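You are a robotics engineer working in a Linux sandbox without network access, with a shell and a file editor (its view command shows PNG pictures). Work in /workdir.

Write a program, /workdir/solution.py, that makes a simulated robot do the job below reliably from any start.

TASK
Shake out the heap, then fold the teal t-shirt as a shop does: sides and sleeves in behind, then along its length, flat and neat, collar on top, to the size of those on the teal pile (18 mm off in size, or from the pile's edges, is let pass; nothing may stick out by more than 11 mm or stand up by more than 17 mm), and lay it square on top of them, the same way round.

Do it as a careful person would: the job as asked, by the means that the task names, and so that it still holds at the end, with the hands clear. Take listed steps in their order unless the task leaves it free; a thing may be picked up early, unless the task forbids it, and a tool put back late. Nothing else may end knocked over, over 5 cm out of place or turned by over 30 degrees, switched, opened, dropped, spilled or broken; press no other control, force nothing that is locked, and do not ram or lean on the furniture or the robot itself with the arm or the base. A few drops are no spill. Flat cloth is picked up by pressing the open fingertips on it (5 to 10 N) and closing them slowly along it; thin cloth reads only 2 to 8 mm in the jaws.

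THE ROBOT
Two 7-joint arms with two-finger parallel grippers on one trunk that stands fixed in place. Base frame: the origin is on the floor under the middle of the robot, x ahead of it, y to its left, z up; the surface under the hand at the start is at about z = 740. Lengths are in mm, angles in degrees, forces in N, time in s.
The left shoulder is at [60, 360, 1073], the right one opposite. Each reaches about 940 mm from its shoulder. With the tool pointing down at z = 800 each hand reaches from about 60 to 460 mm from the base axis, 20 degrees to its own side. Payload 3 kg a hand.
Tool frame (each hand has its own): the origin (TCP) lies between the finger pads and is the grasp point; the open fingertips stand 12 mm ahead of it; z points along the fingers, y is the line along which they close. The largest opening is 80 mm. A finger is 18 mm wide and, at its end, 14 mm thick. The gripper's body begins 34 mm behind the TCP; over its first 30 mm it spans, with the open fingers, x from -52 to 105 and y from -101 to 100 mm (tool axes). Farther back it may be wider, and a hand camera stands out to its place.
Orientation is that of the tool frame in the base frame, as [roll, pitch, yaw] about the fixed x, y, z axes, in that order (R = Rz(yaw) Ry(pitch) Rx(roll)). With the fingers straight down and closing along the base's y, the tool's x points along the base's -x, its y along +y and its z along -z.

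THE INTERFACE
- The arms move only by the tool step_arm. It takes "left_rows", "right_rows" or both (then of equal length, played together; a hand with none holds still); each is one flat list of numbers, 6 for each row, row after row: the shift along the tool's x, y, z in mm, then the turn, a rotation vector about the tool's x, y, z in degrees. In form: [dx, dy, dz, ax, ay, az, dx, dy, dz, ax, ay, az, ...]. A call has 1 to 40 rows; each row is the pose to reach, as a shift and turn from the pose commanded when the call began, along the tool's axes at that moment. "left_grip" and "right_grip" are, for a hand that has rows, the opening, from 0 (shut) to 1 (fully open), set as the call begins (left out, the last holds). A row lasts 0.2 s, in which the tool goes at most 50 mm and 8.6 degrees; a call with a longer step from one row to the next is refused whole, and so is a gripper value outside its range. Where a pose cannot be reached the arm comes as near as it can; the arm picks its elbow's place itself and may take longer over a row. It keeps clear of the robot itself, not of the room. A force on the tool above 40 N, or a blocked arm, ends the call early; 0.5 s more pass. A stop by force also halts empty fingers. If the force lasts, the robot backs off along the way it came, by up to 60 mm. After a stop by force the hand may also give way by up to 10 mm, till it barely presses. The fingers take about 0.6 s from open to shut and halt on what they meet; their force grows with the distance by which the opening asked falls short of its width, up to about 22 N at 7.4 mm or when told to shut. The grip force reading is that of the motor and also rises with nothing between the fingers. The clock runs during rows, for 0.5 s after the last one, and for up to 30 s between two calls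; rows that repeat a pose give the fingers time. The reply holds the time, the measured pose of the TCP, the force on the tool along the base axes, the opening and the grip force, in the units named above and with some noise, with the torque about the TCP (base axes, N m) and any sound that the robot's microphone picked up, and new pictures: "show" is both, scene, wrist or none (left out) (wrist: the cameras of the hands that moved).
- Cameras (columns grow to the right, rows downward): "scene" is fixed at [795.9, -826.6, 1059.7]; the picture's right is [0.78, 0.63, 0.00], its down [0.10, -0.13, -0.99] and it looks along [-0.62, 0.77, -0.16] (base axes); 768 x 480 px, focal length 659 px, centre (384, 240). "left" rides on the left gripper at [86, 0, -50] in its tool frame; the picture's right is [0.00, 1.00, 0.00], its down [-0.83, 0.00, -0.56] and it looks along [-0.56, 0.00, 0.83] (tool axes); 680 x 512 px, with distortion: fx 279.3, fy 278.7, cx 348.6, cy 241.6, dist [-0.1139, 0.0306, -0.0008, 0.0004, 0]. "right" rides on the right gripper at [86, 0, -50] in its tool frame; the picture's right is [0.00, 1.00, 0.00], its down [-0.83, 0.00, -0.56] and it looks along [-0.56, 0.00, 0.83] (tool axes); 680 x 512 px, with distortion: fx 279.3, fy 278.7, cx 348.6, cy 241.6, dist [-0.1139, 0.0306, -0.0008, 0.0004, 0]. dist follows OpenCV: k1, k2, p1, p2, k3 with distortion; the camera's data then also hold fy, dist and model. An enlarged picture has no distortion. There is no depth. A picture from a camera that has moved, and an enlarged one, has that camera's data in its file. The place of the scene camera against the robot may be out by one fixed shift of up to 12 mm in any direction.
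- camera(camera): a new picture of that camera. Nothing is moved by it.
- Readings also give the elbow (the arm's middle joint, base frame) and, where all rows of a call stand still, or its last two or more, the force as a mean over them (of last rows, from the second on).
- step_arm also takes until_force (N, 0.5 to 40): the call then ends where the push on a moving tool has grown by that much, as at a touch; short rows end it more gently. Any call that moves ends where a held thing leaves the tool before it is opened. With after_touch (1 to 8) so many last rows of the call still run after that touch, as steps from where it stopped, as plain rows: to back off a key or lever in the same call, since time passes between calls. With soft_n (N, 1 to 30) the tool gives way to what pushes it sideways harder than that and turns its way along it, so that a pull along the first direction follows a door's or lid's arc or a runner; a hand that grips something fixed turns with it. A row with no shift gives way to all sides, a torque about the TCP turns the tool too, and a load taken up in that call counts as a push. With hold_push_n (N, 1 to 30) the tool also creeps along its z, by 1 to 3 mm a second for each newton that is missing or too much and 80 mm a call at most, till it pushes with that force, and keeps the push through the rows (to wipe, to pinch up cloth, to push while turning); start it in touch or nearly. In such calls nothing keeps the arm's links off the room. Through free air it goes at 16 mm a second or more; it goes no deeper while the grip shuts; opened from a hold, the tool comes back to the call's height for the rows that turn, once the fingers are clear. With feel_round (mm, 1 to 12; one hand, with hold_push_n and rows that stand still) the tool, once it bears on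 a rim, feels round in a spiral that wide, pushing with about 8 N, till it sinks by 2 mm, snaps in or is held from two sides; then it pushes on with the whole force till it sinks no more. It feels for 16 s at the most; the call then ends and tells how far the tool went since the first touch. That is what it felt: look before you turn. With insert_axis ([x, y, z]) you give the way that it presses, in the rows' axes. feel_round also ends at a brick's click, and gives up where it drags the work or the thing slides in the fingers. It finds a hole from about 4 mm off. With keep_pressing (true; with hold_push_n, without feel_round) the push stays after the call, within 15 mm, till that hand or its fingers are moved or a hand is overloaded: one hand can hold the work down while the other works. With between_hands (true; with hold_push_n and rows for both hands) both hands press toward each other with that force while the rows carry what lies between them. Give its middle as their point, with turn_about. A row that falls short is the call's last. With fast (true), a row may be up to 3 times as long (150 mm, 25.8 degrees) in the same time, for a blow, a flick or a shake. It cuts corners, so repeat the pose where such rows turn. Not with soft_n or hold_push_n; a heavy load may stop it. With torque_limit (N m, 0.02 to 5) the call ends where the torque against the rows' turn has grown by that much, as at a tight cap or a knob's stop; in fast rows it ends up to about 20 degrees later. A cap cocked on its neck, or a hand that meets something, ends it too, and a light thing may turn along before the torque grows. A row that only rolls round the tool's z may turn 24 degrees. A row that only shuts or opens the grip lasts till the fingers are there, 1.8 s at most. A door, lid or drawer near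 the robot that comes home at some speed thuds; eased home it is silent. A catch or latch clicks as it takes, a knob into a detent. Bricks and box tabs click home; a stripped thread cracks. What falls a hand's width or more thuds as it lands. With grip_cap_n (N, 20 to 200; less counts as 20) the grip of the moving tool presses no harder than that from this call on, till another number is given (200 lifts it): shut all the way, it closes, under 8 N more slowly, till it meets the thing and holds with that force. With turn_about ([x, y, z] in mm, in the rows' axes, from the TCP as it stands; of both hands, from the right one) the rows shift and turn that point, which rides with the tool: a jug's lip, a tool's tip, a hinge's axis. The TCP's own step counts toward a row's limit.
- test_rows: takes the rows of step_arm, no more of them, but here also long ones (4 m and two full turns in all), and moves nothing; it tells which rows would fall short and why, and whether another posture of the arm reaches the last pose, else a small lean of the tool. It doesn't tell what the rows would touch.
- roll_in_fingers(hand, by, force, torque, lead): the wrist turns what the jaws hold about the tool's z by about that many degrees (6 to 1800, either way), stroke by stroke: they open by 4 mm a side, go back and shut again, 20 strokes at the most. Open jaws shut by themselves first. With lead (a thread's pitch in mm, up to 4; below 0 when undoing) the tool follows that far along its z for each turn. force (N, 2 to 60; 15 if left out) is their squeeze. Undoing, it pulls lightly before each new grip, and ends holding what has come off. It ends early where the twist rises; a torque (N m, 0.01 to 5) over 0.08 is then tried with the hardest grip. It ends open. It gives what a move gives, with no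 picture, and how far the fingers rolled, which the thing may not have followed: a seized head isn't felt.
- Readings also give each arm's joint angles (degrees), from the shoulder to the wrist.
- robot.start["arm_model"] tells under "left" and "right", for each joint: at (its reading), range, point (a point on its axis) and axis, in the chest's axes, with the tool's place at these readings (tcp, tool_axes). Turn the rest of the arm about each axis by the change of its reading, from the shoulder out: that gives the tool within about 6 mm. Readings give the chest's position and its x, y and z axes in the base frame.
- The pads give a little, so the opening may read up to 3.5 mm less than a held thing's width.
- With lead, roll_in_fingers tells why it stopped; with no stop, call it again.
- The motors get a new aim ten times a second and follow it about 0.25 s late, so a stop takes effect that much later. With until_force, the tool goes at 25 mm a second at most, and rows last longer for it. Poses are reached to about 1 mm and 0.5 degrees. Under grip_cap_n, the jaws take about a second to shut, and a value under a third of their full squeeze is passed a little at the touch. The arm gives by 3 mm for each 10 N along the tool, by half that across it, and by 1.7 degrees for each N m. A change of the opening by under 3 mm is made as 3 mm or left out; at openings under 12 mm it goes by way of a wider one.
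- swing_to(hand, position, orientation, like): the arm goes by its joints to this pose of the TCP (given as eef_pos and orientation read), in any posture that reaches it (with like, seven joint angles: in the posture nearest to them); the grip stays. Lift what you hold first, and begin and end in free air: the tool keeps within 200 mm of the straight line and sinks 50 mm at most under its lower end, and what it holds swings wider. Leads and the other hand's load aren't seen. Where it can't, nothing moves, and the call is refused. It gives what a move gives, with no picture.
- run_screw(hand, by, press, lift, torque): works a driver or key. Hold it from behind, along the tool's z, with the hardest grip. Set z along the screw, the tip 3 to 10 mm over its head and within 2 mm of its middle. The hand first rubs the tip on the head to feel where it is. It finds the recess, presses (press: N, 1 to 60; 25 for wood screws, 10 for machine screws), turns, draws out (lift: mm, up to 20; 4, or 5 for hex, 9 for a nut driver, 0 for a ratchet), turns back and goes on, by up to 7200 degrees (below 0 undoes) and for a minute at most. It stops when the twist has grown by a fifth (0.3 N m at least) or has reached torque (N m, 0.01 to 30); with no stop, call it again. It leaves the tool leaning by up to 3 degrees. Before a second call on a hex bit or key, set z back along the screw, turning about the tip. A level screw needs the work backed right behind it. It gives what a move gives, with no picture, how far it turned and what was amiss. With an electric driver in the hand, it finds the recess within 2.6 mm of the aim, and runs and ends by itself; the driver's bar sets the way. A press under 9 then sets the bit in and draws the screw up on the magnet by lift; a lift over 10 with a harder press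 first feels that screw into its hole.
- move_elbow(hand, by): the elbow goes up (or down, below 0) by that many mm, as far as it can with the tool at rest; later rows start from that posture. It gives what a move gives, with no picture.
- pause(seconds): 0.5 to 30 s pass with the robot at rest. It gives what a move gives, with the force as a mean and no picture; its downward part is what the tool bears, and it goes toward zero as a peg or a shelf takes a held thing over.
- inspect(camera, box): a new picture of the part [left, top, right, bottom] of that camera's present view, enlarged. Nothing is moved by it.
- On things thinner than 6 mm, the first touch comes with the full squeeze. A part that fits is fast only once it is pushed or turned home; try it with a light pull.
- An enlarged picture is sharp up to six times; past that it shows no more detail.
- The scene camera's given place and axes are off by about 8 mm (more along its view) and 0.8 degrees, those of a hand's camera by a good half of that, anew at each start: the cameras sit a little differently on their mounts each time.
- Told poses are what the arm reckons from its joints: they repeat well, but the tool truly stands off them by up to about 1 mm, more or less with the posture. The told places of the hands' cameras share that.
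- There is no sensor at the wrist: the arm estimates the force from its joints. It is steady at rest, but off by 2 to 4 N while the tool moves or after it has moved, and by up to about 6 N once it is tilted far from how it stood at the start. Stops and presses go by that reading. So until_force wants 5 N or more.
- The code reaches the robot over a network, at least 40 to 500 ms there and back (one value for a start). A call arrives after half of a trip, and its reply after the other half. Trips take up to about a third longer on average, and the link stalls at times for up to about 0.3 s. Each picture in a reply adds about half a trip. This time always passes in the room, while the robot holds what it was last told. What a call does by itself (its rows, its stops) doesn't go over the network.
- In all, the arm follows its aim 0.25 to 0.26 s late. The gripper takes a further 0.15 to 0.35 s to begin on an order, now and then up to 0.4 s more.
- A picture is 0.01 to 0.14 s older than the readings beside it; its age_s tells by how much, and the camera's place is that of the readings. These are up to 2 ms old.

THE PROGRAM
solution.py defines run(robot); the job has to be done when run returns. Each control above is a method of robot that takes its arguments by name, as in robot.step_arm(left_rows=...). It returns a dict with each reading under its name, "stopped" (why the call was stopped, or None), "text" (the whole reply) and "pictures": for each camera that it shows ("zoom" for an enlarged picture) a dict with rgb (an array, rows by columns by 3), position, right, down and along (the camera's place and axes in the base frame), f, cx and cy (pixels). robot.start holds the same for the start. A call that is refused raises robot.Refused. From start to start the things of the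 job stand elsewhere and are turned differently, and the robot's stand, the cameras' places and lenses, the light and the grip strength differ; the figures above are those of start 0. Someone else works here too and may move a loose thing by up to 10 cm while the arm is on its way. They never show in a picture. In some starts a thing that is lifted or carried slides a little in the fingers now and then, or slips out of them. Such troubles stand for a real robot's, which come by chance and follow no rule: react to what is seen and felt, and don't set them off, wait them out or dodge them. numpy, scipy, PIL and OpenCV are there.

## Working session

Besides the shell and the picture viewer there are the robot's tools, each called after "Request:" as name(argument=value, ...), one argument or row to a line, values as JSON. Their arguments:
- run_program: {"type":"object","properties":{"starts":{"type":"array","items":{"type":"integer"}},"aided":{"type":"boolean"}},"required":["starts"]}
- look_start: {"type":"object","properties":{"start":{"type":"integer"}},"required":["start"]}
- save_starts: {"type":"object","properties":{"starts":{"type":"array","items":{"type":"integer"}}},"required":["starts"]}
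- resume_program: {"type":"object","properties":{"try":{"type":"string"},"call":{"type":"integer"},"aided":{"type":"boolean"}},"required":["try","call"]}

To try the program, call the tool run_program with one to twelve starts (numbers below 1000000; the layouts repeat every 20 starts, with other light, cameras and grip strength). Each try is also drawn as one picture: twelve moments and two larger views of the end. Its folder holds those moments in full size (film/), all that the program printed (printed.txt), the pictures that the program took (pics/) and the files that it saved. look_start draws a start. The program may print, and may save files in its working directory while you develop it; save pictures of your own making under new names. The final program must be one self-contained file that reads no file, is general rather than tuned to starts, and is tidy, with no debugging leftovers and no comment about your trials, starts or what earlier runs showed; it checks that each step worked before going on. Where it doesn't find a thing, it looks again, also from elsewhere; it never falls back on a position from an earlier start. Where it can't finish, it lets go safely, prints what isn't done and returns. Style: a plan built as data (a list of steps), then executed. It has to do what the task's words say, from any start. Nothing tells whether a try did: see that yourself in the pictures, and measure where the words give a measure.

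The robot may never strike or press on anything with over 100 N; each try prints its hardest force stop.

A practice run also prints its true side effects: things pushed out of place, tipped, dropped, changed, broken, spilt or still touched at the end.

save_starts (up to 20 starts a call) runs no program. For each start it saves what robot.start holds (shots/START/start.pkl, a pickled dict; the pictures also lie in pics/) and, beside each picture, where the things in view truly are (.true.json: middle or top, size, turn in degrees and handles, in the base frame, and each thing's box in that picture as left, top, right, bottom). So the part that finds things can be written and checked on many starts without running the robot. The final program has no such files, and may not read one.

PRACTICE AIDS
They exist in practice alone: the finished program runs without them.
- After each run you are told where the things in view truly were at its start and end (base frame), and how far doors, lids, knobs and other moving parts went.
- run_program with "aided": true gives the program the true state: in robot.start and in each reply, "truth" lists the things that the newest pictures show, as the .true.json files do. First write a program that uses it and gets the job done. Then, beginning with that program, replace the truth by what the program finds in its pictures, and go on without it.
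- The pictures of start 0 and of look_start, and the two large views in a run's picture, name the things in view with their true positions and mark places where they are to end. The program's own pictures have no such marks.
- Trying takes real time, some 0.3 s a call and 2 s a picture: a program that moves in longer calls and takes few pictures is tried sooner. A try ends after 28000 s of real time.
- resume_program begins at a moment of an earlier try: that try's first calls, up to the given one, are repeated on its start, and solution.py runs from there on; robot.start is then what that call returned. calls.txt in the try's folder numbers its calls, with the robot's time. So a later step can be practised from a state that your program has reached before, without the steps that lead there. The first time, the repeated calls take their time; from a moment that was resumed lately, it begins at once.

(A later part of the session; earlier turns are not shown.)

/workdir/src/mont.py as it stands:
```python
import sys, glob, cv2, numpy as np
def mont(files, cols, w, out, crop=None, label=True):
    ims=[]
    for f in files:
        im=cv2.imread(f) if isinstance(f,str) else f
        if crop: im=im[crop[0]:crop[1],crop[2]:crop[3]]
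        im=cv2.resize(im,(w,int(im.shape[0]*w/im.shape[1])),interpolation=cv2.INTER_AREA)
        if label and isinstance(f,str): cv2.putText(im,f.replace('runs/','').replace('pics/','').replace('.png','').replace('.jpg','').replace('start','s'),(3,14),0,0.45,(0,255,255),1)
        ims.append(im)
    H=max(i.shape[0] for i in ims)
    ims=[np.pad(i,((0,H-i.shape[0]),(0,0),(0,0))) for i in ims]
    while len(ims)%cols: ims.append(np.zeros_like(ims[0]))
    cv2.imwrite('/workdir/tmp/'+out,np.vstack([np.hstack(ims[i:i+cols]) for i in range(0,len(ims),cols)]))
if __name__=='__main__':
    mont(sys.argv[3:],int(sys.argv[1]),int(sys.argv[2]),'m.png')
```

```bash
cd /workdir && cat src/fit.py src/choose.py src/variant.py src/mock.py src/summ.py src/final.py src/strip.py src/offl.py src/kin.py
```

```text
# ---------------------------------------------------------------- the shirt's shape
# Half of a flat t-shirt's outline: (from the hem, from the middle line).
HALF = np.array([(0, 172), (293, 172), (270, 235), (383, 262), (444, 140), (470, 80), (488, 55), (479, 40), (474, 20), (473, 0)], float)
OUTLINE = np.vstack([HALF, HALF[-2::-1] * (1, -1)])
MARKS = {"hem": HALF[0], "cuff": HALF[2], "sleeve": HALF[3], "shoulder": HALF[4], "collar": HALF[6]}


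def signed_distance(mask, cell):
    return cell * np.where(mask, 0.5 - ndi.distance_transform_edt(mask), ndi.distance_transform_edt(~mask) - 0.5)


FIELD = signed_distance(cv2.fillPoly(np.zeros((700, 700), "u1"), [np.int32(np.round((OUTLINE[:, ::-1] + (700, 450)) * 8))], 1, shift=4) > 0, 2.0)


def off_shirt(st):
    """How far points in the flat shirt's own axes lie outside its outline."""
    return ndi.map_coordinates(FIELD, np.moveaxis((st + (450, 700)) / 2, -1, 0), order=1, mode="nearest")


class Lay:
    """The flat shirt, folded once along a line (or not at all) and laid on the table.

    x: the heading and offset of the line on the shirt, then the heading and place of the line on the table."""

    def __init__(self, x):
        self.x = x
        self.own = np.array([toward(x[0]), left_of(toward(x[0]))])
        self.own_origin = vec(270, 0) - x[1] * self.own[1]
        self.axes = np.array([toward(x[2]), left_of(toward(x[2]))])
        self.origin = vec(x[3:])

    def layers(self, xy):
        ab = (xy - self.origin) @ self.axes.T
        return [np.maximum(off_shirt(self.own_origin + (ab * (1, s)) @ self.own), -ab[..., 1]) for s in (1, -1)]

    def off(self, xy):
        return np.minimum(*self.layers(xy))

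    def side(self, st):
        """How far points of the flat shirt lie from the line, below 0 on the part that is turned over."""
        return (st - self.own_origin) @ self.own[1]

    def place(self, st):
        """Where points of the flat shirt lie, and whether they are on the part that is turned over."""
        ab = (st - self.own_origin) @ self.own.T
        turned = ab[..., 1] < 0
        return self.origin + np.stack([ab[..., 0], np.abs(ab[..., 1])], -1) @ self.axes, turned


def fit_lay(patch, line=90):
    """The lay that explains an outline best, and its misfit. line: about how the fold runs on the table."""
    k = np.arange(-360, 361, 12.0)
    grid = np.stack(np.meshgrid(k, k), -1).reshape(-1, 2)
    if not hasattr(fit_lay, "shapes"):
        fit_lay.shapes, fit_lay.lines = [], []
        for angle in range(0, 360, 6):
            for offset in range(0, 301, 15):
                lay = Lay((angle, offset, 0, 0, 0))
                middle = (grid + (0, 300))[lay.off(grid + (0, 300)) < 0].mean(0)
                fit_lay.shapes.append(lay.off(grid + middle) < 0)
                fit_lay.lines.append((angle, offset, middle))
        fit_lay.shapes = np.array(fit_lay.shapes, "f4")
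    turns = line + np.arange(-20, 21, 4)
    seen = np.array([patch.covers(patch.middle + grid @ np.array([toward(a), left_of(toward(a))])) for a in turns], "f4")
    common = fit_lay.shapes @ seen.T
    share = common / (fit_lay.shapes.sum(1)[:, None] + seen.sum(1) - common)
    field = signed_distance(patch.mask, PX)
    rim = patch.rim[::4]
    dense = np.vstack([np.linspace(a, b, int(np.linalg.norm(a - b) / 12) + 1, endpoint=False) for a, b in zip(OUTLINE, np.roll(OUTLINE, -1, 0))])

    weight = np.where(np.abs(dense[:, 1]) > 180, 0.25, 1.0)

    def misses(x):
        lay = Lay(x)
        outside = ndi.map_coordinates(field, ((vec(X1, Y1) - lay.place(dense)[0]) / PX).T, order=1, mode="nearest")
        off = lay.off(rim)
        return np.r_[np.where(off > 0, off, 0.6 * off), weight * np.maximum(outside, 0)]

    found, tried = [], []
    for i in np.argsort(-share.max(1))[:300]:
        angle, offset, middle = fit_lay.lines[i]
        turn = turns[share[i].argmax()]
        if len(tried) < 10 and all(max(abs(wrap(angle - a)), abs(offset - o) / 2.5, abs(wrap(turn - t))) > 20 for a, o, t in tried):
            tried.append((angle, offset, turn))
            x = (angle, offset, turn, *(patch.middle - middle @ np.array([toward(turn), left_of(toward(turn))])))
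            best = least_squares(misses, x, loss="soft_l1", f_scale=5, x_scale=(1, 4, 1, 4, 4), diff_step=None, max_nfev=25)
            found.append((best.cost, Lay(best.x)))
    cost, lay = min(found, key=lambda f: f[0])
    return lay, cost / len(rim)


def corner_of(patch, lay, mark):
    """The corner of the outline at a mark of the flat shirt; None where it is hidden or lies on other cloth."""
    expected = lay.place(mark)[0]
    near = patch.rim[np.linalg.norm(patch.rim - expected, axis=1) < 75]
    if not len(near):
        return None
    corner = near[np.argmax(near @ unit(expected - patch.middle))]
    inner, turned = lay.place(mark + 12 * unit((270, 0) - mark))
    covered = lay.layers(inner[None])[1 - int(turned)][0] < 0 and abs(lay.side(mark)) > 60
    return None if covered or np.linalg.norm(corner - expected) > 65 else corner


def next_hold(shirt):
    """What to take hold of to open the shirt further: ("hem" | "sleeves" | "hang", points)."""
    lay, misfit = fit_lay(shirt)
    log("   misfit", round(misfit), np.round(lay.x))
    both = lambda name: [MARKS[name] * (1, s) for s in (1, -1)]
    if misfit < 50:
        hems, tips = ([corner_of(shirt, lay, m) for m in both(name)] for name in ("hem", "sleeve"))
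        hem_free = all(q is not None for q in hems) and np.linalg.norm(hems[0] - hems[1]) > 270
        if hem_free and max(min(lay.side(m) for m in both(name)) for name in ("hem", "cuff")) > 150:
            return "hem", hems
        for k, mark in enumerate(both("shoulder")):
            if tips[k] is None and abs(lay.side(mark)) < 90:
                tips[k] = shirt.extreme(unit(lay.place(mark)[0] - shirt.middle) + 0.5 * vec(1, 0))
        if all(q is not None for q in tips) and np.linalg.norm(tips[0] - tips[1]) > 250:
            return "sleeves", tips
        if hem_free:
            return "hem", hems
    return "hang", [shirt.extreme(vec(-1, 0))]


LAYOUTS = np.array([[334, -511, 1060], [336, -507, 1103], [314, -419, 1090], [402, -539, 1030], [383, -448, 1037], [385, -550, 1029], [365, -564, 1067], [375, -557, 1015], [374, -454, 1050], [396, -432, 1110], [370, -469, 1115], [302, -456, 1094], [375, -432, 1084], [327, -495, 1108], [429, -517, 1018], [431, -538, 1064], [436, -525, 1025], [390, -546, 1015], [373, -559, 1016], [433, -460, 1051]])


def layout(robot):
    d = np.linalg.norm(LAYOUTS - vec(robot.start["right_eef_pos"]), axis=1)
    log("layout", d.argmin(), round(d.min()))
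    return int(d.argmin())
"""Dry run: checks row limits, reach and Python errors with a flat picture of the table."""
import sys, os, pickle, runpy, json
sys.path.insert(0,'/workdir/src')
import numpy as np, cv2
from scipy.spatial.transform import Rotation as Rot
import kin
class Refused(Exception): pass
class Mock:
    Refused=Refused
    def __init__(s, textures, truth=None):
        s.start=pickle.load(open('/workdir/shots/0/start.pkl','rb'))
        s.start['truth']=json.load(open('/workdir/shots/0/pics/000_right.true.json'))['things']
        s.tex=textures; s.k=0; s.t=0; s.n=0
        s.P={h:np.array(s.start[h+'_eef_pos']) for h in('left','right')}
        s.R={h:Rot.from_euler('xyz',s.start[h+'_orientation'],degrees=True).as_matrix() for h in s.P}
        s.q={h:np.array(s.start[h+'_joint angles']) for h in s.P}
        s.w={h:80. for h in s.P}
    def reply(s,stopped=None):
        r={'stopped':stopped,'text':'','time':s.t,'pictures':{},'truth':s.start['truth']}
        for h in s.P:
            r.update({h+'_eef_pos':list(s.P[h].round(1)),h+'_orientation':list(Rot.from_matrix(s.R[h]).as_euler('xyz',degrees=True)),h+'_force':[0,0,0],h+'_gripper_width':s.w[h],h+'_grasp_force':20,h+'_joint angles':list(s.q[h])})
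        return r
    def step_arm(s,fast=False,show=None,until_force=None,**kw):
        s.n+=1; n=0; paths={}
        for h in s.P:
            rows=kw.get(h+'_rows')
            if rows is None:
                assert h+'_grip' not in kw,'grip without rows'
                continue
            rows=np.array(rows).reshape(-1,6); assert 1<=len(rows)<=40; assert n in(0,len(rows)); n=len(rows)
            if h+'_grip' in kw: assert 0<=kw[h+'_grip']<=1; s.w[h]=max(3.5,80*kw[h+'_grip'])
            paths[h]=[(s.P[h]+s.R[h]@r[:3],s.R[h]@Rot.from_rotvec(r[3:],degrees=True).as_matrix()) for r in rows]
        worst={}; close=1e9
        for i in range(n):
            for h in paths:
                p,R=paths[h][i]
                d=np.linalg.norm(p-s.P[h]); a=np.degrees(Rot.from_matrix(s.R[h].T@R).magnitude())
                assert d<=50*(3 if fast else 1)+.01 and a<=8.6*(3 if fast else 1),(s.n,h,i,d,a)
                q,e,ea=kin.ik(h,p,R,s.q[h]*[1,1,.9,1,.9,1,1],40)
                if e>2 or ea>1:
                    alt=kin.ik(h,p,R,np.array([0,10,0,110,0,80,s.q[h][6]],float),150)
                    if alt[1]<e: q,e,ea=alt
                if e>2 or ea>1: worst[h]=max(worst.get(h,(0,)),(round(e),round(ea),i,list(p.round()),list(q.round())))
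                s.P[h],s.R[h],s.q[h]=p,R,q
            close=min(close,s.gap())
        if worst: print('call',s.n,'unreachable',str(worst).replace('np.float64',''))
        if close<40: print('call',s.n,'arms close',round(close))
        s.t+=0.2*n+0.8
        r=s.reply()
        if show in('wrist','both'):
            for h in paths: r['pictures'][h]=s.pic(h,False)
        return r
    def gap(s):
        S={}
        for h in s.P:
            P,T,pts,ax=kin.fk(h,s.q[h],True); b=[]
            for a,c,r in((pts[1],pts[3],75),(pts[3],pts[4],70),(pts[4],P-T[:,2]*210,60),(P-T[:,2]*210,P-T[:,2]*100,50)):
                b+=[(*(a+(c-a)*t),r) for t in np.linspace(0,1,5)]
            b+=[(*(P+T@[0,y,-65]),35) for y in(-70,-35,0,35,70)]+[(*(P+T@[90,0,-55]),22),(*P,15)]
            S[h]=np.array(b)
        a,b=S['left'],S['right']
        return (np.linalg.norm(a[:,None,:3]-b[None,:,:3],axis=2)-a[:,None,3]-b[None,:,3]).min()
    def pic(s,h,adv=True):
        p=dict(s.start['pictures'][h]); R=s.R[h]
        p.update(position=s.P[h]+R@[86,0,-50],right=R@[0,1,0],down=R@[-.826,0,-.5635],along=R@[-.5635,0,.826])
        u,v=np.meshgrid(np.arange(680.),np.arange(512.))
        K=np.array([[p['f'],0,p['cx']],[0,p['fy'],p['cy']],[0,0,1]])
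        n=cv2.undistortPoints(np.stack([u,v],-1).reshape(-1,1,2),K,p['dist']).reshape(512,680,2)
        d=n[...,:1]*p['right']+n[...,1:]*p['down']+p['along']
        X=p['position']+d*((744-p['position'][2])/np.minimum(d[...,2:],-1e-3))
        tex=s.tex[min(s.k,len(s.tex)-1)]; s.k+=adv
        p['rgb']=cv2.remap(tex,((700-X[...,1])/2).astype('f4'),((950-X[...,0])/2).astype('f4'),cv2.INTER_LINEAR,borderValue=(120,110,100))
        return p
    def camera(s,camera):
        s.n+=1; return {'pictures':{camera:s.pic(camera)},'truth':s.start['truth'],'stopped':None,'text':''}
    def inspect(s,camera,box): s.n+=1; return {'pictures':{'zoom':s.pic(camera,False)},'stopped':None,'text':''}
    def swing_to(s,hand,position,orientation,like=None):
        s.n+=1; s.q[hand]=kin.ik(hand,s.P[hand],s.R[hand],like)[0]; return s.reply()
    def pause(s,seconds): s.n+=1; s.t+=seconds; return s.reply()

def texture(name):
    name,_,pile=name.partition('@'); px,py=map(float,pile.split(',')) if pile else (475,-702)
    rng=np.random.default_rng(0)
    im=np.clip(cv2.GaussianBlur(rng.normal(0,60,(400,900,1)),(0,0),2)[...,None]+[170,125,85],0,255).astype('u1')
    def poly(P,c=(45,100,88)): cv2.fillPoly(im,[np.int32([((700-y)/2,(950-x)/2) for x,y in P])],c)
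    def cake(x,y,d=1):
        poly([(x,y-35),(x+d*45,y),(x,y+35)],(225,150,160)); poly([(x,y-28),(x-d*40,y-20),(x-d*40,y+20),(x,y+28)],(200,160,60))
    poly([(px-114,py+102),(px+114,py+102),(px+114,py-102),(px-114,py-102)]); cake(px,py)
    half=[(0,172),(293,172),(270,235),(383,262),(444,140),(470,80),(488,55),(479,40),(474,20),(473,0)]
    T=half+[(a,-b) for a,b in half[::-1]]
    if name=='heap': poly([(497+110*np.cos(a),-275+100*np.sin(a)) for a in np.arange(0,6.2,.5)])
    if name=='blob': poly([(480,90),(600,-40),(560,-150),(400,-130)])
    if name=='tailR': poly([(480,-390),(560,-100),(500,110),(400,-100)])
    if name=='tailL': poly([(480,390),(560,100),(500,-110),(400,100)])
    if name=='tri': poly([(730,300),(730,-250),(560,-120),(420,120),(520,170)])
    if name=='sleeves': poly([(370+min(a,400),25+b) for a,b in T])
    if name=='hem': poly([(765-a,25+np.clip(b,-200,200)) for a,b in T]); cake(400,25,-1)
    if name=='wrong': poly([(765-a,25+np.clip(b,-200,200)) for a,b in T])
    if name=='flat': poly([(310+a,25+b) for a,b in T])
    if name=='side': poly([(310+a,25+min(b,106)) for a,b in T])
    if name=='strip': poly([(310+a,25+np.clip(b,-106,106)) for a,b in T])
    if name=='packet': poly([(310+max(a,244),25+np.clip(b,-106,106)) for a,b in T])
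    if name=='open': poly([(760-a,15+np.clip(b,-200,200)) for a,b in T])
    if name=='drawn': poly([(760-a,15+b) for a,b in T])
    if name=='side2': poly([(760-a,15+min(b,104)) for a,b in T])
    if name=='strip2': poly([(760-a,15+np.clip(b,-104,104)) for a,b in T])
    if name=='far': poly([(760-min(a,240),15+np.clip(b,-104,104)) for a,b in T])
    if name=='near': poly([(760-max(a,248),15+np.clip(b,-104,104)) for a,b in T])
    if name=='T': poly([(345+min(a,383),15+b) for a,b in T]); poly([(345+766-max(a,383),15+b) for a,b in T])
    return im
if __name__=='__main__':
    tex=[texture(n) for n in sys.argv[2:]]
    os.makedirs('/workdir/tmp/mock',exist_ok=True); os.chdir('/workdir/tmp/mock'); os.system('rm -f *')
    m=Mock(tex); G=runpy.run_path('/workdir/solution.py'); G['run'].__globals__['layout']=lambda r:int(sys.argv[1])
    G['run'](m); print('calls',m.n,'time',round(m.t))
import sys,re,glob,json
run=sys.argv[1]
for s in sys.argv[2:]:
    L=open(f'runs/{run}_start{s}/log.txt').read().split('\n')
    print('==',s, [(f.split('_')[-1][:-5],int(json.load(open(f))['top_z'])) for f in sorted(glob.glob(f'runs/{run}_start{s}/dbg*.json')) if not any(k in f for k in('pile','heap','tail','diag','sleeves','swap','hang','fetched'))])
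    out=[]
    for l in L:
        if l.startswith('STATE'): m=re.match(r'STATE (\w+) area \S+ (.*) (\w+) print (\w+)',l); out.append(m[1]+(f'[{m[2]}]' if m[1]=='hem' else '')+('P' if m[4]=='True' else ''))
        elif l.startswith(('TROUBLE','FAILED','MISSED','MERGED','STRIP','PACKET')): out.append(l[:70])
        elif l.startswith('FIRST'): v=eval(l[14:]); out.append(f'FIRST {v[0]:.0f},{v[len(v)//2]:.0f},{v[-1]:.0f}')
        elif re.match(r'#\d+ .*(SHORT|JAM|BARE|RESHUT)',l): out.append(l.split(' t=')[0])
    print('  ',' | '.join(out))
"""Outline of the laid shirt in the frame of the true upper box."""
import sys; sys.path.insert(0,'/workdir/src')
from offl import *
import offl
run=sys.argv[1]; tiles=[]
for s in sys.argv[2:]:
    L=open(f'runs/{run}_start{s}/log.txt').read()
    fs=glob.glob(f'runs/{run}_start{s}/raw*laid.png')
    if not fs: continue
    m=re.search(r'PILE fetched \[(.*?)\] (\S+) .*?\[\(\[(.*?)\], (\S+),',L)
    seen=np.array(m[1].split(),float); c=np.array(eval(m[3]))[:2]; deg=float(m[4]); u=toward(deg); v=left_of(u)
    im=cv2.imread(fs[0])[...,::-1].copy(); offl.plan_view=lambda p,z=0: im
    p=min(offl.patches(None),key=lambda p:np.linalg.norm(p.middle-c))
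    t=json.load(open(fs[0].replace('raw','dbg').replace('.png','.json')))
    st=lambda q:[int(round(x)) for x in ((np.array(q)[:2]-c)@u,(np.array(q)[:2]-c)@v)]
    S,T=(p.points-c)@u,(p.points-c)@v
    print(s,'pile',c,deg,'seen',(seen-c).round(1),round(float(m[2])-deg,1),'| s',S.min().round(),S.max().round(),'t',T.min().round(),T.max().round(),'top',t['top_z'],'mid',st(t['centre']),t['centre'][2],'N',st(t['neck']),'own',[st(q) for q in t['own_corners']],'corners',[st(q)+[int(q[2])] for q in t['corners']])
    k=np.arange(150,-150,-1.); g=c+k[:,None,None]*u+k[None,:,None]*v
    rc=((vec(X1,Y1)-g)/PX).astype('f4'); o=cv2.remap(im[...,::-1],rc[...,1],rc[...,0],cv2.INTER_CUBIC)
    cv2.rectangle(o,(150-107,150-122),(150+107,150+122),(0,255,255),1); cv2.putText(o,f"s{s} {t['top_z']:.0f}",(3,16),0,0.55,(0,0,255),2); tiles.append(o)
mont(tiles,min(6,len(tiles)),300,'m.png')
import sys,glob,re,os; sys.path.insert(0,'/workdir/src')
import cv2, numpy as np
from mont import mont
# usage: strip.py run cols width starts... : one row of debug views per start
run,cols,w=sys.argv[1],int(sys.argv[2]),int(sys.argv[3])
skip=os.environ.get('SKIP','pile|heap|tail')
files=[]
for s in sys.argv[4:]:
    f=[x for x in sorted(glob.glob(f'runs/{run}_start{s}/dbg*.png')) if not re.search(skip,x)]
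    f+= [np.zeros((400,900,3),'u1')]*((-len(f))%cols)
    files+=f
ims=[]
for f in files:
    im=cv2.imread(f) if isinstance(f,str) else f
    im=(im[80:400,530:860] if isinstance(f,str) and 'done' in f else im[50:370,175:505]).copy()
    if isinstance(f,str): cv2.putText(im,re.sub(r'.*start(\d+)/dbg(.*).png',r's\1 \2',f),(3,18),0,0.65,(0,255,255),2)
    ims.append(im)
mont(ims,cols,w,'m.png')
import sys,glob,re,json,time; sys.path.insert(0,'/workdir/src')
src=''.join(open(f'/workdir/src/{n}.py').read() for n in ('lib','vis','cal','fit','choose'))
exec(src)
from mont import mont
def load(f):
    global plan_view
    im=cv2.imread(f)[...,::-1].copy()
    plan_view=lambda p,z=0: im
    t=json.load(open(f.replace('raw','dbg').replace('.png','.json'))) if glob.glob(f.replace('raw','dbg').replace('.png','.json')) else None
    ps=[p for p in patches(None) if p.middle[1]>-480]
    return (ps[0] if ps else None),t
def tile(p,f,crop=(50,370,175,505)):
    im=p.image[...,::-1].copy()
    return im
def finish(im,f,extra=''):
    im=im[50:370,175:505].copy()
    cv2.putText(im,re.sub(r'.*runs/(\d+)_start(\d+)/raw(.*).png',r'\1 s\2 \3',f),(3,16),0,0.55,(0,255,255),2)
    cv2.putText(im,extra,(3,312),0,0.55,(0,255,255),2)
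    return im
import pickle, numpy as np
from scipy.spatial.transform import Rotation as Rot
from scipy.optimize import least_squares
M=pickle.load(open('/workdir/shots/0/start.pkl','rb'))['arm_model']
def rodr(a,t):
    K=np.array([[0,-a[2],a[1]],[a[2],0,-a[0]],[-a[1],a[0],0]])
    return np.eye(3)+np.sin(t)*K+(1-np.cos(t))*K@K
def fk(h,q,full=False):
    m=M[h]; R=np.eye(3); t=np.array([0,0,1073.]); pts=[]; axs=[]
    for i in range(7):
        a=np.array(m['axis'][i]); a/=np.linalg.norm(a); p=np.array(m['point'][i])
        pts.append(R@p+t); axs.append(R@a)
        Q=rodr(a,np.radians(q[i]-m['at'][i]))
        t=t+R@(p-Q@p); R=R@Q
    P=R@np.array(m['tcp'])+t; T=R@np.array(m['tool_axes']).T
    return (P,T,np.array(pts),np.array(axs)) if full else (P,T)
def ik(h,p,R,q0=None,iters=150):
    m=M[h]; lo,hi=np.array(m['range']).T
    q=np.array(m['at'] if q0 is None else q0,float)
    for it in range(iters):
        P,T,pts,axs=fk(h,q,True)
        e=np.r_[(np.array(p)-P)/300,Rot.from_matrix(R@T.T).as_rotvec()]
        if np.linalg.norm(e)<1e-3: break
        J=np.vstack([np.cross(axs,P-pts).T/300,axs.T])
        n=np.linalg.norm(e)
        if n>0.3: e*=0.3/n
        w=np.ones(7)
        for _ in range(3):
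            dq=w*((J*w).T@np.linalg.solve((J*w)@(J*w).T+1e-3*np.eye(6),e))
            bad=((q+np.degrees(dq)>hi)|(q+np.degrees(dq)<lo))&(w>0)
            if not bad.any(): break
            w[bad]=0
        q=np.clip(q+np.degrees(dq),lo,hi)
    P,T=fk(h,q)
    return q,np.linalg.norm(P-p),np.degrees(np.linalg.norm(Rot.from_matrix(R@T.T).as_rotvec()))
```

```bash
cd /workdir && ls runs | tail -30; ls runs/014_start1 runs/014_start1/pics | head -100; cat runs/014_start1/printed.txt | tail -30
```

```text
012_start4
012_start5
012_start6
012_start7
012_start8
012_start9
013_start0
013_start1
013_start10
013_start11
013_start2
013_start3
013_start4
013_start5
013_start6
013_start7
013_start8
013_start9
014_start0
014_start1
014_start10
014_start11
014_start2
014_start3
014_start4
014_start5
014_start6
014_start7
014_start8
014_start9
runs/014_start1:
calls.txt
dbg00_pile.json
dbg00_pile.png
dbg01_heap.json
dbg01_heap.png
dbg02_tail.json
dbg02_tail.png
dbg03_tail.json
dbg03_tail.png
dbg04_diagonal.json
dbg04_diagonal.png
dbg05_sleeves.json
dbg05_sleeves.png
dbg06_hem.json
dbg06_hem.png
dbg07_side.json
dbg07_side.png
dbg08_strip.json
dbg08_strip.png
dbg09_packet.json
dbg09_packet.png
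dbg10_pile.json
dbg10_pile.png
dbg11_fetched.json
dbg11_fetched.png
dbg12_laid.json
dbg12_laid.png
dbg13_done.json
dbg13_done.png
film
film.png
log.txt
pics
printed.txt
raw00_pile.png
raw01_heap.png
raw02_tail.png
raw03_tail.png
raw04_diagonal.png
raw05_sleeves.png
raw06_hem.png
raw07_side.png
raw08_strip.png
raw09_packet.png
raw10_pile.png
raw11_fetched.png
raw12_laid.png
raw13_done.png
solution.py

runs/014_start1/pics:
000_left.json
000_left.png
000_right.json
000_right.png
000_scene.json
000_scene.png
001_left.json
001_left.png
001_right.json
001_right.png
002_left.json
002_left.png
002_right.json
002_right.png
004_left.json
004_left.png
004_right.json
004_right.png
005_left.json
005_left.png
005_right.json
005_right.png
007_left.json
007_left.png
007_right.json
007_right.png
010_right.json
010_right.png
012_right.json
012_right.png
015_right.json
015_right.png
027_left.json
027_left.png
038_right.json
038_right.png
054_right.json
054_right.png
069_right.json
069_right.png
085_right.json
085_right.png
090_left.json
090_left.png
090_right.json
090_right.png
096_right.json
096_right.png
```

```bash
cd /workdir && ls runs/014_start1/pics | grep png | tail -30; cat runs/014_start1/printed.txt | tail -30; grep -v '^   T' runs/014_start1/log.txt | cut -c1-260 | tail -150
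```

```text
007_right.png
010_right.png
012_right.png
015_right.png
027_left.png
038_right.png
054_right.png
069_right.png
085_right.png
090_left.png
090_right.png
096_right.png
101_left.png
101_right.png
106_right.png
111_left.png
111_right.png
115_zoom.png
117_right.png
119_right.png
125_right.png
131_scene.png
132_left.png
132_right.png
137_right.png
138_zoom.png
140_zoom.png
159_right.png
160_zoom.png
162_zoom.png
#65 touch t=201.3 wall=1732 stop=None
   l p=[752.4, 160.7, 754.9] err=2.1/0.1 F=[-1.7, 1.2, 4.6] w=21.8 q=[43, 64, -37, 78, 43, 52, -4]
   r p=[414.2, 243.3, 755.1] err=2.0/0.2 F=[-0.2, -0.4, 1.8] w=21.9 q=[27, 64, 42, 84, -50, 52, 84]
#66 shut t=203.2 wall=1750 stop=None
   l p=[752.8, 150.1, 754.8] err=1.0/0.3 F=[-0.8, 2.8, 4.9] w=2.1 q=[44, 65, -36, 77, 43, 52, -3]
   r p=[414.7, 233.5, 754.9] err=1.3/0.4 F=[0.6, 1.1, 5.9] w=2.6 q=[25, 62, 42, 87, -50, 50, 84]
#67 fold t=209.9 wall=1822 stop=None
   l p=[753.9, 46.7, 773.4] err=1.5/0.1 F=[-1.9, 0.7, 1.3] w=2.1 q=[28, 62, -5, 65, 6, 52, 23]
   r p=[418.1, -46.6, 791.8] err=3.1/0.1 F=[0.5, 0.7, -0.2] w=1.9 q=[31, 21, 9, 141, -10, 19, 48]
#68 release t=214.2 wall=1845 stop=None
   l p=[754.0, 47.0, 842.0] err=1.9/0.3 F=[-0.9, 0.5, 1.1] w=60.4 q=[28, 55, -5, 68, 5, 58, 23]
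   r p=[418.3, -46.0, 861.9] err=0.9/0.1 F=[0.1, -1.0, 0.5] w=59.7 q=[28, 10, 12, 142, -5, 28, 44]
#69 back t=217.0 wall=1850 stop=None
   r p=[439.1, -300.8, 1049.2] err=1.4/0.1 F=[1.1, 1.7, -0.9] w=59.7 q=[11, -28, -2, 150, -1, 58, 10]
#70 look side t=221.3 wall=1856 stop=None
   r p=[470.5, 14.8, 1330.4] err=0.7/0.4 F=[-0.9, -0.1, 0.7] w=79.7 q=[26, 19, 16, 54, 7, 121, 46]
   l p=[440.9, 459.9, 1080.9] err=1.3/0.2 F=[-2.2, 1.7, 0.8] w=80.0 q=[8, -29, -20, 145, -11, 64, -36]
   truth side {'name': 'teal t-shirt', 'centre': [518.0, -36.0, 745.0], 'corners': [[307.0, 84.0, 751.0], [404.0, -265.0, 744.0], [770.0, -171.0, 745.0], [771.0, 96.0, 752.0]], 'top_z': 761.0, 'own_corners': [[765.0, 35.0, 757.0], [765.0, -175.0, 752.0], [404.
FIRST fold at [103.0, 104.0, 104.0, 104.0, 104.0, 102.0, 103.0, 103.0, 104.0, 104.0, 102.0, 104.0, 103.0, 103.0, 104.0, 104.0, 104.0, 104.0, 105.0]
SIDE right {'depth': 15, 'short': 20, 'release': (30, 0)} {'right': [755.0, -179.0], 'left': [426.0, -259.0]} {'right': 105, 'left': 104}
#72 pre t=225.4 wall=1863 stop=None
   r p=[754.7, -178.8, 899.6] err=0.6/0.2 F=[-0.4, 1.5, 0.8] w=79.7 q=[11, 41, 5, 84, -4, 55, 16]
   l p=[400.2, 115.4, 849.8] err=0.5/0.0 F=[-1.7, 0.9, 0.4] w=80.0 q=[23, 5, 12, 153, -3, 22, 38]
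#73 hover t=228.4 wall=1870 stop=None
   r p=[754.6, -174.5, 763.0] err=1.2/0.0 F=[1.1, -0.4, -0.6] w=21.9 q=[12, 54, 4, 82, -5, 44, 16]
   l p=[425.9, -254.6, 763.5] err=0.5/0.3 F=[-1.9, 0.5, -0.3] w=22.2 q=[51, 54, 10, 83, -12, 44, 67]
#74 touch t=230.0 wall=1883 stop=None
   r p=[755.6, -174.2, 755.1] err=2.1/0.3 F=[-1.2, 1.7, 6.7] w=21.9 q=[12, 56, 4, 81, -4, 43, 16]
   l p=[426.7, -254.9, 754.8] err=2.4/0.3 F=[-1.4, 0.6, 5.1] w=22.2 q=[51, 56, 10, 82, -12, 44, 67]
#75 shut t=231.4 wall=1895 stop=None
   r p=[755.9, -163.3, 755.3] err=1.6/0.1 F=[-0.5, -0.6, 6.1] w=2.3 q=[13, 56, 4, 80, -5, 44, 17]
   l p=[426.4, -244.9, 754.8] err=1.4/0.3 F=[-1.8, 0.9, 6.3] w=1.8 q=[50, 54, 10, 85, -13, 42, 67]
#76 fold t=235.3 wall=1943 stop=None
   l p=[421.9, 10.6, 800.1] err=2.1/0.4 F=[-0.9, 0.6, -0.1] w=1.8 q=[37, 23, 6, 136, -6, 22, 50]
   r p=[753.5, -59.8, 776.9] err=1.8/0.0 F=[-0.9, 1.7, 0.4] w=2.3 q=[20, 60, 4, 68, -5, 52, 25]
#77 release t=238.5 wall=1964 stop=None
   l p=[421.0, 10.4, 869.5] err=1.6/0.1 F=[-1.2, 1.0, 0.3] w=29.8 q=[35, 12, 8, 137, -4, 31, 48]
   r p=[753.4, -59.5, 846.8] err=0.9/0.0 F=[0.3, 0.8, -0.3] w=30.3 q=[20, 53, 5, 70, -4, 57, 25]
#78 back t=241.4 wall=1968 stop=None
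   l p=[439.7, 300.5, 1049.9] err=0.6/0.4 F=[-1.3, 0.4, 1.6] w=29.8 q=[15, -28, -6, 149, -3, 58, 12]
#79 look strip t=245.1 wall=1973 stop=None
   r p=[470.7, 14.5, 1330.3] err=0.9/0.5 F=[-1.3, -0.9, 0.4] w=79.9 q=[28, 18, 14, 54, 8, 120, 45]
   l p=[440.3, 459.7, 1080.3] err=0.5/0.3 F=[-1.4, 1.0, 1.2] w=79.6 q=[13, -30, -25, 145, -14, 64, -33]
   truth strip {'name': 'teal t-shirt', 'centre': [519.0, -13.0, 748.0], 'corners': [[308.0, 84.0, 751.0], [321.0, -110.0, 750.0], [778.0, -109.0, 752.0], [772.0, 95.0, 753.0]], 'top_z': 785.0, 'own_corners': [[766.0, 34.0, 757.0], [764.0, -47.0, 756.0], [443.
STRIP [532. -11.] -179.1 477 209
   widths [206, 208, 212, 210, 208, 206, 206, 208, 208, 208, 218, 212, 199]
#81 hover t=250.3 wall=1986 stop=None
   l p=[763.2, 72.5, 763.5] err=1.0/0.1 F=[-1.2, 1.2, 0.8] w=30.8 q=[10, 65, 20, 65, -22, 54, -57]
   r p=[765.1, -88.1, 762.9] err=1.6/0.4 F=[-0.9, 0.0, 1.8] w=31.0 q=[12, 63, 13, 66, -14, 52, -64]
#82 touch t=251.8 wall=2000 stop=None
   l p=[764.8, 72.7, 756.8] err=1.2/0.1 F=[-3.1, 1.5, 5.8] w=30.9 q=[10, 66, 19, 64, -22, 54, -58]
   r p=[765.2, -87.7, 756.7] err=1.2/0.3 F=[-1.4, 0.0, 5.3] w=31.0 q=[13, 64, 13, 66, -14, 52, -64]
#83 shut t=253.4 wall=2016 stop=None
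   l p=[750.3, 72.4, 757.0] err=1.4/0.4 F=[1.1, 0.2, 7.4] w=2.4 q=[9, 63, 20, 70, -23, 50, -56]
   r p=[750.8, -87.6, 756.7] err=1.4/0.2 F=[1.0, 1.5, 4.4] w=3.1 q=[12, 61, 13, 72, -15, 49, -62]
#84 fold t=259.0 wall=2069 stop=None
   l p=[293.8, 65.9, 773.3] err=1.9/0.3 F=[-1.7, 1.4, 0.4] w=2.4 q=[23, 18, 19, 156, -38, 9, -10]
   r p=[299.3, -95.2, 771.8] err=2.3/0.2 F=[0.0, 0.0, 1.2] w=3.1 q=[28, 16, 12, 160, -33, 6, -19]
#85 release t=262.6 wall=2101 stop=None
   l p=[293.4, 65.5, 843.2] err=1.1/0.3 F=[-1.2, 1.3, 1.3] w=60.2 q=[5, 1, 46, 160, -2, 19, -36]
   r p=[299.8, -95.2, 842.2] err=0.5/0.2 F=[0.4, -0.8, 1.4] w=59.9 q=[10, -2, 38, 164, 4, 17, -46]
#86 look packet t=268.6 wall=2109 stop=None
   r p=[444.6, 15.4, 1179.5] err=0.8/0.1 F=[-2.1, 0.0, 1.9] w=79.9 q=[4, 5, 38, 96, 8, 93, 41]
   l p=[404.8, 395.5, 870.3] err=0.6/0.1 F=[-1.1, 0.8, 0.7] w=80.0 q=[-13, 5, -12, 151, 52, 64, -156]
#88 park t=272.1 wall=2114 stop=None
   l p=[440.2, 459.6, 1080.6] err=0.7/0.0 F=[-1.3, 1.0, 0.5] w=80.0 q=[-26, -28, 11, 145, 6, 63, -49]
   truth packet {'name': 'teal t-shirt', 'centre': [416.0, -13.0, 752.0], 'corners': [[270.0, 85.0, 752.0], [275.0, -116.0, 754.0], [522.0, -116.0, 749.0], [516.0, 95.0, 759.0]], 'top_z': 774.0, 'own_corners': [[276.0, 36.0, 742.0], [276.0, -59.0, 742.0], [438
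PACKET [399. -12.] 179.8 245 219
#90 pile look t=277.4 wall=2120 stop=None
   r p=[505.7, -745.1, 1100.8] err=1.1/0.2 F=[-0.9, 0.0, 1.3] w=79.9 q=[-34, 19, -2, 86, -14, 95, -35]
PILE pile [ 455.9 -744.9] -0.4 226 201 [([455.0, -744.0, 771.0], 0.0, 0), ([464.0, -740.0, 750.0], -2.0, 0)]
COURSE (array([ 460., -258.]), 0.0) 1
#92 beside t=282.1 wall=2125 stop=None
   r p=[454.9, -891.9, 760.7] err=1.8/0.2 F=[-0.8, -0.5, 0.9] w=79.9 q=[-59, 46, 6, 98, -7, 36, -139]
#93 push t=289.9 wall=2139 stop=None
   r p=[460.0, -374.4, 758.2] err=0.8/0.4 F=[1.5, 0.9, -0.6] w=79.9 q=[-8, 21, 3, 153, -12, 6, -83]
#94 off t=290.8 wall=2141 stop=None
   r p=[460.3, -399.3, 758.9] err=0.4/0.2 F=[0.9, -0.3, -0.3] w=79.9 q=[-12, 21, 4, 153, -12, 6, -86]
#95 fetched look t=295.1 wall=2146 stop=None
   r p=[510.2, -257.2, 1099.3] err=1.1/0.3 F=[-0.4, 1.2, 0.5] w=79.9 q=[-14, 0, 24, 112, 4, 93, 10]
PILE fetched [ 456.1 -259.7] 4.6 227 200 [([455.0, -259.0, 771.0], 4.0, 0), ([467.0, -259.0, 750.0], 2.0, 0)]
#97 hover t=299.3 wall=2155 stop=None
   l p=[510.6, 72.3, 772.3] err=0.6/0.2 F=[-1.9, 1.5, 3.2] w=33.2 q=[4, 34, 26, 124, -22, 31, -44]
   r p=[510.5, -96.2, 772.3] err=0.8/0.2 F=[-0.9, 0.9, 2.1] w=33.4 q=[1, 33, 26, 127, -23, 31, -45]
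#98 touch t=300.9 wall=2170 stop=None
   l p=[510.7, 73.2, 763.4] err=1.9/0.1 F=[-1.6, 0.4, 1.9] w=33.2 q=[5, 36, 25, 124, -23, 30, -44]
   r p=[510.9, -96.8, 764.0] err=1.0/0.1 F=[0.6, 0.7, 1.9] w=33.4 q=[2, 34, 25, 126, -24, 30, -45]
#99 shut t=302.6 wall=2193 stop=None
   l p=[495.6, 72.5, 765.2] err=2.4/0.3 F=[-0.5, 0.4, 5.4] w=5.2 q=[5, 34, 25, 127, -23, 29, -42]
   r p=[495.9, -96.6, 764.5] err=1.6/0.2 F=[0.2, 0.7, 4.3] w=7.0 q=[2, 33, 25, 129, -24, 28, -44]
inset 26.1099588419097
#100 raise t=306.8 wall=2246 stop=None
   l p=[356.8, 73.0, 1056.7] err=0.4/0.3 F=[-1.5, -0.2, 0.8] w=5.2 q=[8, -27, 34, 144, 17, 60, -60]
   r p=[355.8, -97.6, 1056.3] err=2.1/0.3 F=[0.2, 1.6, 0.0] w=6.7 q=[6, -31, 33, 147, 19, 61, -64]
#101 carry t=310.6 wall=2281 stop=None
   l p=[616.4, -162.1, 1056.1] err=0.9/0.2 F=[-2.1, 0.7, 0.4] w=5.3 q=[27, 49, 32, 52, -24, 85, -34]
   r p=[629.8, -330.3, 1056.3] err=0.7/0.3 F=[0.0, 1.5, -0.1] w=6.7 q=[-11, 5, 14, 115, -1, 60, -91]
#102 lay t=315.2 wall=2341 stop=None
   l p=[351.0, -184.1, 810.6] err=1.8/0.3 F=[1.0, 1.1, 4.4] w=5.5 q=[31, 40, 32, 110, -32, 39, -3]
   r p=[364.2, -351.3, 809.3] err=0.9/0.3 F=[0.6, 1.7, 2.1] w=6.8 q=[-11, 1, 13, 172, 0, 7, -93]
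#103 release t=319.4 wall=2387 stop=None
   l p=[350.8, -183.3, 878.7] err=1.0/0.2 F=[-2.8, 1.6, 0.7] w=64.3 q=[27, 32, 37, 112, -27, 45, -6]
   r p=[364.6, -351.3, 878.6] err=0.6/0.2 F=[0.9, 0.4, -1.0] w=63.5 q=[-8, -18, 12, 173, 9, 25, -99]
#104 park t=323.8 wall=2392 stop=None
   l p=[438.3, 459.9, 1081.5] err=2.3/0.1 F=[-1.1, 0.3, 1.0] w=64.3 q=[-20, -28, 4, 145, 2, 63, -47]
#105 laid look t=327.9 wall=2396 stop=None
   r p=[506.3, -259.8, 1099.9] err=0.2/0.5 F=[-0.2, 1.1, 0.2] w=79.5 q=[-20, -1, 30, 113, 5, 93, 10]
PILE laid [ 461.2 -257.8] 5.3 233 228 [([455.0, -259.0, 771.0], 4.0, 0), ([467.0, -259.0, 750.0], 2.0, 0)]
   truth laid {'name': 'teal t-shirt', 'centre': [453.0, -260.0, 792.0], 'corners': [[341.0, -164.0, 792.0], [357.0, -371.0, 798.0], [580.0, -358.0, 785.0], [560.0, -130.0, 781.0]], 'top_z': 816.0, 'own_corners': [[569.0, -172.0, 790.0], [578.0, -310.0, 791.0]
#108 side view t=333.4 wall=2404 stop=None
   l p=[455.2, 100.7, 864.1] err=1.4/0.3 F=[-0.5, -0.3, 1.2] w=64.3 q=[18, 11, 5, 144, 91, 46, -148]
#110 up t=337.8 wall=2410 stop=None
   l p=[456.3, 100.7, 1050.2] err=0.5/0.2 F=[-0.7, 1.0, 0.8] w=64.3 q=[13, -12, 20, 134, 5, 57, 30]
#111 park t=341.2 wall=2414 stop=None
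   l p=[441.5, 459.6, 1080.2] err=1.6/0.1 F=[-1.8, 1.1, -0.4] w=64.3 q=[-2, -28, -12, 145, -6, 63, -39]
#112 beside t=345.9 wall=2419 stop=None
   r p=[444.2, -112.7, 758.3] err=1.1/0.2 F=[-0.4, 0.3, -1.9] w=79.5 q=[5, 36, 33, 127, -55, 58, -13]
#113 push t=347.9 wall=2434 stop=stopped in row 7 (right hand): the force on the tool passed its limit at 40 N (the readings are from after the stop); the commanded pose is now the measured one
   r p=[452.4, -181.1, 763.1] err=445.6/3.9 F=[-1.2, 0.5, -0.9] w=79.5 q=[-2, 31, 32, 134, -59, 52, -15]
#114 JAM t=348.9 wall=2443 stop=None
   r p=[451.8, -172.6, 758.6] err=1.3/0.2 F=[-0.2, -0.9, -1.6] w=79.5 q=[-1, 32, 32, 133, -58, 53, -14]
#115 push t=350.6 wall=2456 stop=stopped in row 5 (right hand): the force on the tool passed its limit at 40 N (the readings are from after the stop); the commanded pose is now the measured one
   r p=[456.1, -214.0, 763.0] err=412.7/3.2 F=[1.6, -0.7, -1.5] w=79.5 q=[-4, 29, 30, 136, -60, 50, -16]
#116 JAM t=351.5 wall=2463 stop=None
   r p=[455.6, -204.0, 758.5] err=0.6/0.4 F=[-0.5, 0.3, -0.3] w=79.5 q=[-3, 30, 30, 135, -60, 51, -15]
#117 push t=354.8 wall=2493 stop=stopped in row 13 (right hand): the force on the tool passed its limit at 40 N (the readings are from after the stop); the commanded pose is now the measured one
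   r p=[465.8, -364.0, 761.2] err=262.8/0.4 F=[-0.1, 0.0, -1.1] w=79.5 q=[-15, 24, 19, 143, -70, 41, -22]
#118 JAM t=355.8 wall=2501 stop=None
   r p=[464.5, -348.0, 758.4] err=0.6/0.2 F=[0.5, 0.0, -1.1] w=79.5 q=[-13, 25, 20, 142, -68, 42, -21]
#119 push t=358.1 wall=2519 stop=stopped in row 8 (right hand): the force on the tool passed its limit at 40 N (the readings are from after the stop); the commanded pose is now the measured one
   r p=[464.8, -431.1, 761.7] err=195.7/1.3 F=[0.5, -0.8, 0.1] w=79.5 q=[-19, 23, 13, 143, -75, 36, -25]
#120 JAM t=359.0 wall=2526 stop=None
   r p=[465.0, -417.2, 759.3] err=0.9/0.6 F=[1.3, -0.3, -1.8] w=79.5 q=[-18, 24, 14, 143, -74, 37, -24]
#121 push t=360.6 wall=2539 stop=stopped in row 5 (right hand): the force on the tool passed its limit at 40 N (the readings are from after the stop); the commanded pose is now the measured one
   r p=[463.8, -459.5, 760.4] err=167.3/1.9 F=[-1.1, -0.1, -1.6] w=79.5 q=[-21, 23, 11, 143, -77, 35, -26]
#122 JAM t=361.6 wall=2546 stop=None
   r p=[465.5, -445.7, 759.6] err=1.7/1.5 F=[1.3, -0.2, -1.4] w=79.5 q=[-20, 24, 12, 143, -75, 36, -25]
#123 push t=364.7 wall=2572 stop=None
   r p=[453.7, -626.2, 758.4] err=3.6/1.1 F=[0.5, 1.1, -1.8] w=79.5 q=[-32, 27, -2, 136, -89, 25, -37]
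#124 off t=365.6 wall=2581 stop=None
   r p=[456.3, -602.3, 759.6] err=1.4/1.0 F=[-1.2, -0.6, 0.1] w=79.5 q=[-30, 26, 0, 137, -88, 26, -35]
#125 done look t=370.2 wall=2589 stop=None
   r p=[504.7, -744.9, 1099.7] err=1.7/0.6 F=[-1.0, 0.5, 2.2] w=79.5 q=[-32, 19, -4, 87, -13, 94, -35]
PILE done [ 465.1 -739.2] -4.4 234 227 [([460.0, -738.0, 771.0], -5.0, 0), ([467.0, -747.0, 750.0], -6.0, 0)]
   truth done {'name': 'teal t-shirt', 'centre': [457.0, -740.0, 792.0], 'corners': [[343.0, -833.0, 797.0], [566.0, -857.0, 783.0], [584.0, -628.0, 782.0], [362.0, -627.0, 791.0]], 'top_z': 816.0, 'own_corners': [[588.0, -671.0, 790.0], [573.0, -810.0, 791.0]
#128 side view t=375.9 wall=2596 stop=None
   r p=[458.1, -385.1, 865.1] err=1.7/0.5 F=[0.6, 0.0, -0.3] w=79.5 q=[-85, -44, 106, 150, -11, 37, 119]
#130 up t=380.2 wall=2600 stop=None
   r p=[456.8, -384.8, 1050.5] err=0.7/0.2 F=[0.2, 0.8, 1.0] w=79.5 q=[-27, -27, 22, 147, 12, 58, -13]
HOME (array([ 456.42202819, -744.97558558]), -0.390953768185808)
```

View /workdir/runs/014_start1/film.png

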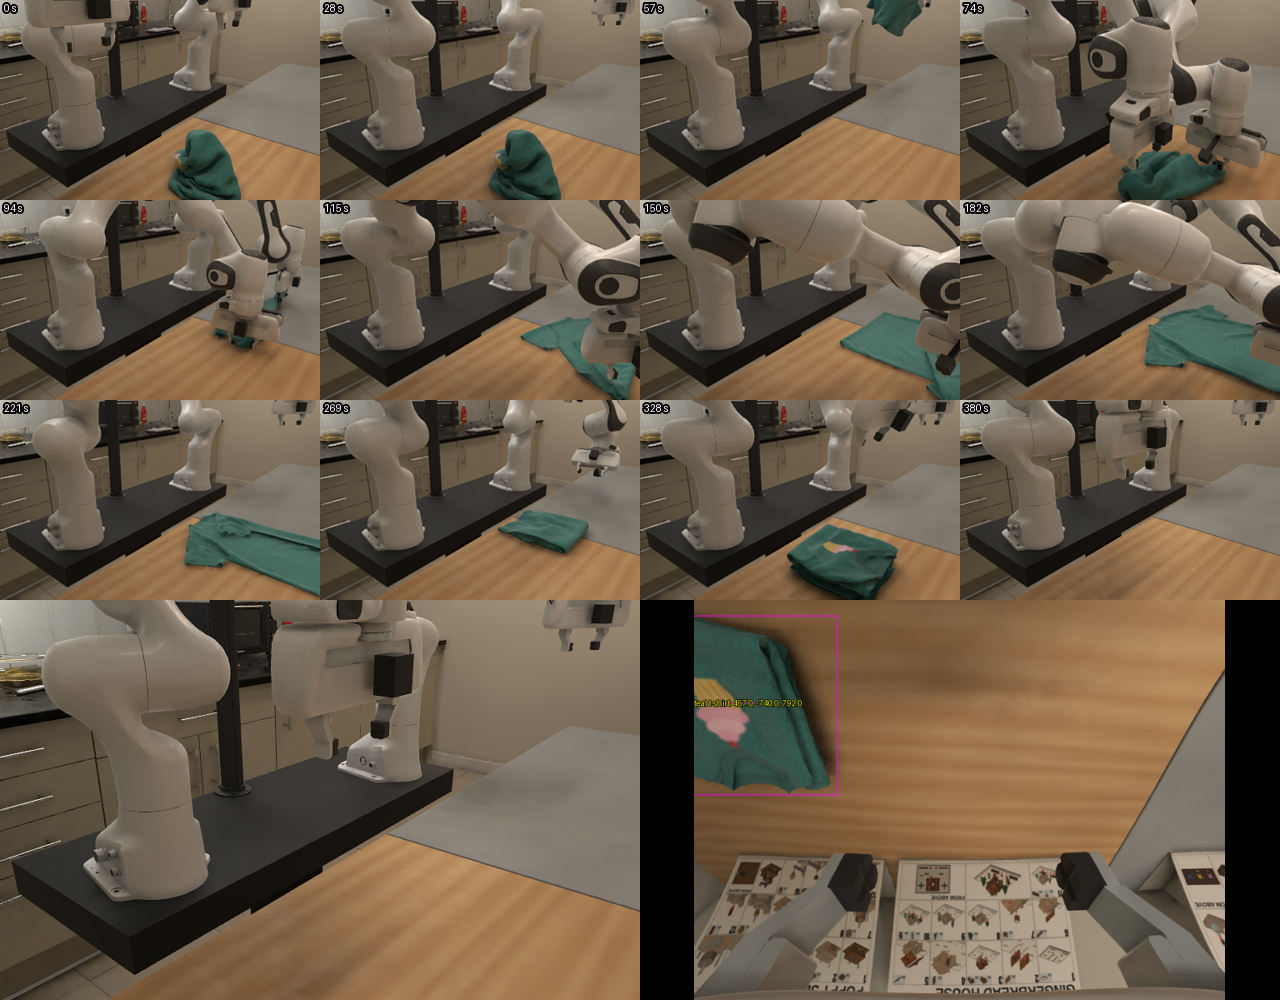

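```bash
cd /workdir && python3 src/mont.py 3 560 runs/014_start1/pics/138_zoom.png runs/014_start1/pics/140_zoom.png runs/014_start1/pics/162_zoom.png runs/014_start1/pics/115_zoom.png runs/014_start1/pics/131_scene.png runs/014_start1/pics/012_right.png; cat runs/014_start1/printed.txt; grep "truth done\|truth laid\|truth packet\|truth strip" runs/014_start1/log.txt; cat shots/0/pics/000_right.true.json | head -120
```

```text
   truth strip {'name': 'teal t-shirt', 'centre': [519.0, -13.0, 748.0], 'corners': [[308.0, 84.0, 751.0], [321.0, -110.0, 750.0], [778.0, -109.0, 752.0], [772.0, 95.0, 753.0]], 'top_z': 785.0, 'own_corners': [[766.0, 34.0, 757.0], [764.0, -47.0, 756.0], [443.0, -13.0, 774.0], [408.0, -55.0, 747.0]], 'lies_open': 0.56, 'neck': [293.0, -15.0, 742.0]}
   truth packet {'name': 'teal t-shirt', 'centre': [416.0, -13.0, 752.0], 'corners': [[270.0, 85.0, 752.0], [275.0, -116.0, 754.0], [522.0, -116.0, 749.0], [516.0, 95.0, 759.0]], 'top_z': 774.0, 'own_corners': [[276.0, 36.0, 742.0], [276.0, -59.0, 742.0], [438.0, -13.0, 766.0], [418.0, -55.0, 747.0]], 'lies_open': 0.3, 'neck': [307.0, -14.0, 742.0]}
   truth laid {'name': 'teal t-shirt', 'centre': [453.0, -260.0, 792.0], 'corners': [[341.0, -164.0, 792.0], [357.0, -371.0, 798.0], [580.0, -358.0, 785.0], [560.0, -130.0, 781.0]], 'top_z': 816.0, 'own_corners': [[569.0, -172.0, 790.0], [578.0, -310.0, 791.0], [478.0, -247.0, 786.0], [477.0, -297.0, 801.0]], 'lies_open': 0.3, 'neck': [573.0, -252.0, 788.0]}
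   truth done {'name': 'teal t-shirt', 'centre': [457.0, -740.0, 792.0], 'corners': [[343.0, -833.0, 797.0], [566.0, -857.0, 783.0], [584.0, -628.0, 782.0], [362.0, -627.0, 791.0]], 'top_z': 816.0, 'own_corners': [[588.0, -671.0, 790.0], [573.0, -810.0, 791.0], [484.0, -732.0, 787.0], [474.0, -781.0, 801.0]], 'lies_open': 0.3, 'neck': [577.0, -752.0, 787.0]}
{"time_s": 0.0, "things": [{"name": "teal t-shirt", "centre": [497.0, -275.0, 775.0], "corners": [[389.0, -207.0, 744.0], [469.0, -375.0, 746.0], [595.0, -340.0, 750.0], [535.0, -190.0, 750.0]], "top_z": 868.0, "own_corners": [[416.0, -270.0, 742.0], [492.0, -252.0, 741.0], [514.0, -373.0, 741.0], [436.0, -202.0, 743.0]], "lies_open": 0.17, "neck": [588.0, -328.0, 741.0], "box": [427, 175, 566, 319]}, {"name": "folded teal t-shirt", "centre": [474.0, -704.0, 771.0], "size": [215.0, 244.0, 21.0], "yaw": -102.0, "tilt": 0, "foot_top_z": [761.0, 781.0], "box": [147, 154, 290, 299]}, {"name": "folded teal t-shirt", "centre": [484.0, -707.0, 750.0], "size": [215.0, 244.0, 21.0], "yaw": -105.0, "tilt": 0, "foot_top_z": [738.0, 762.0], "box": [166, 152, 299, 294]}]}
```

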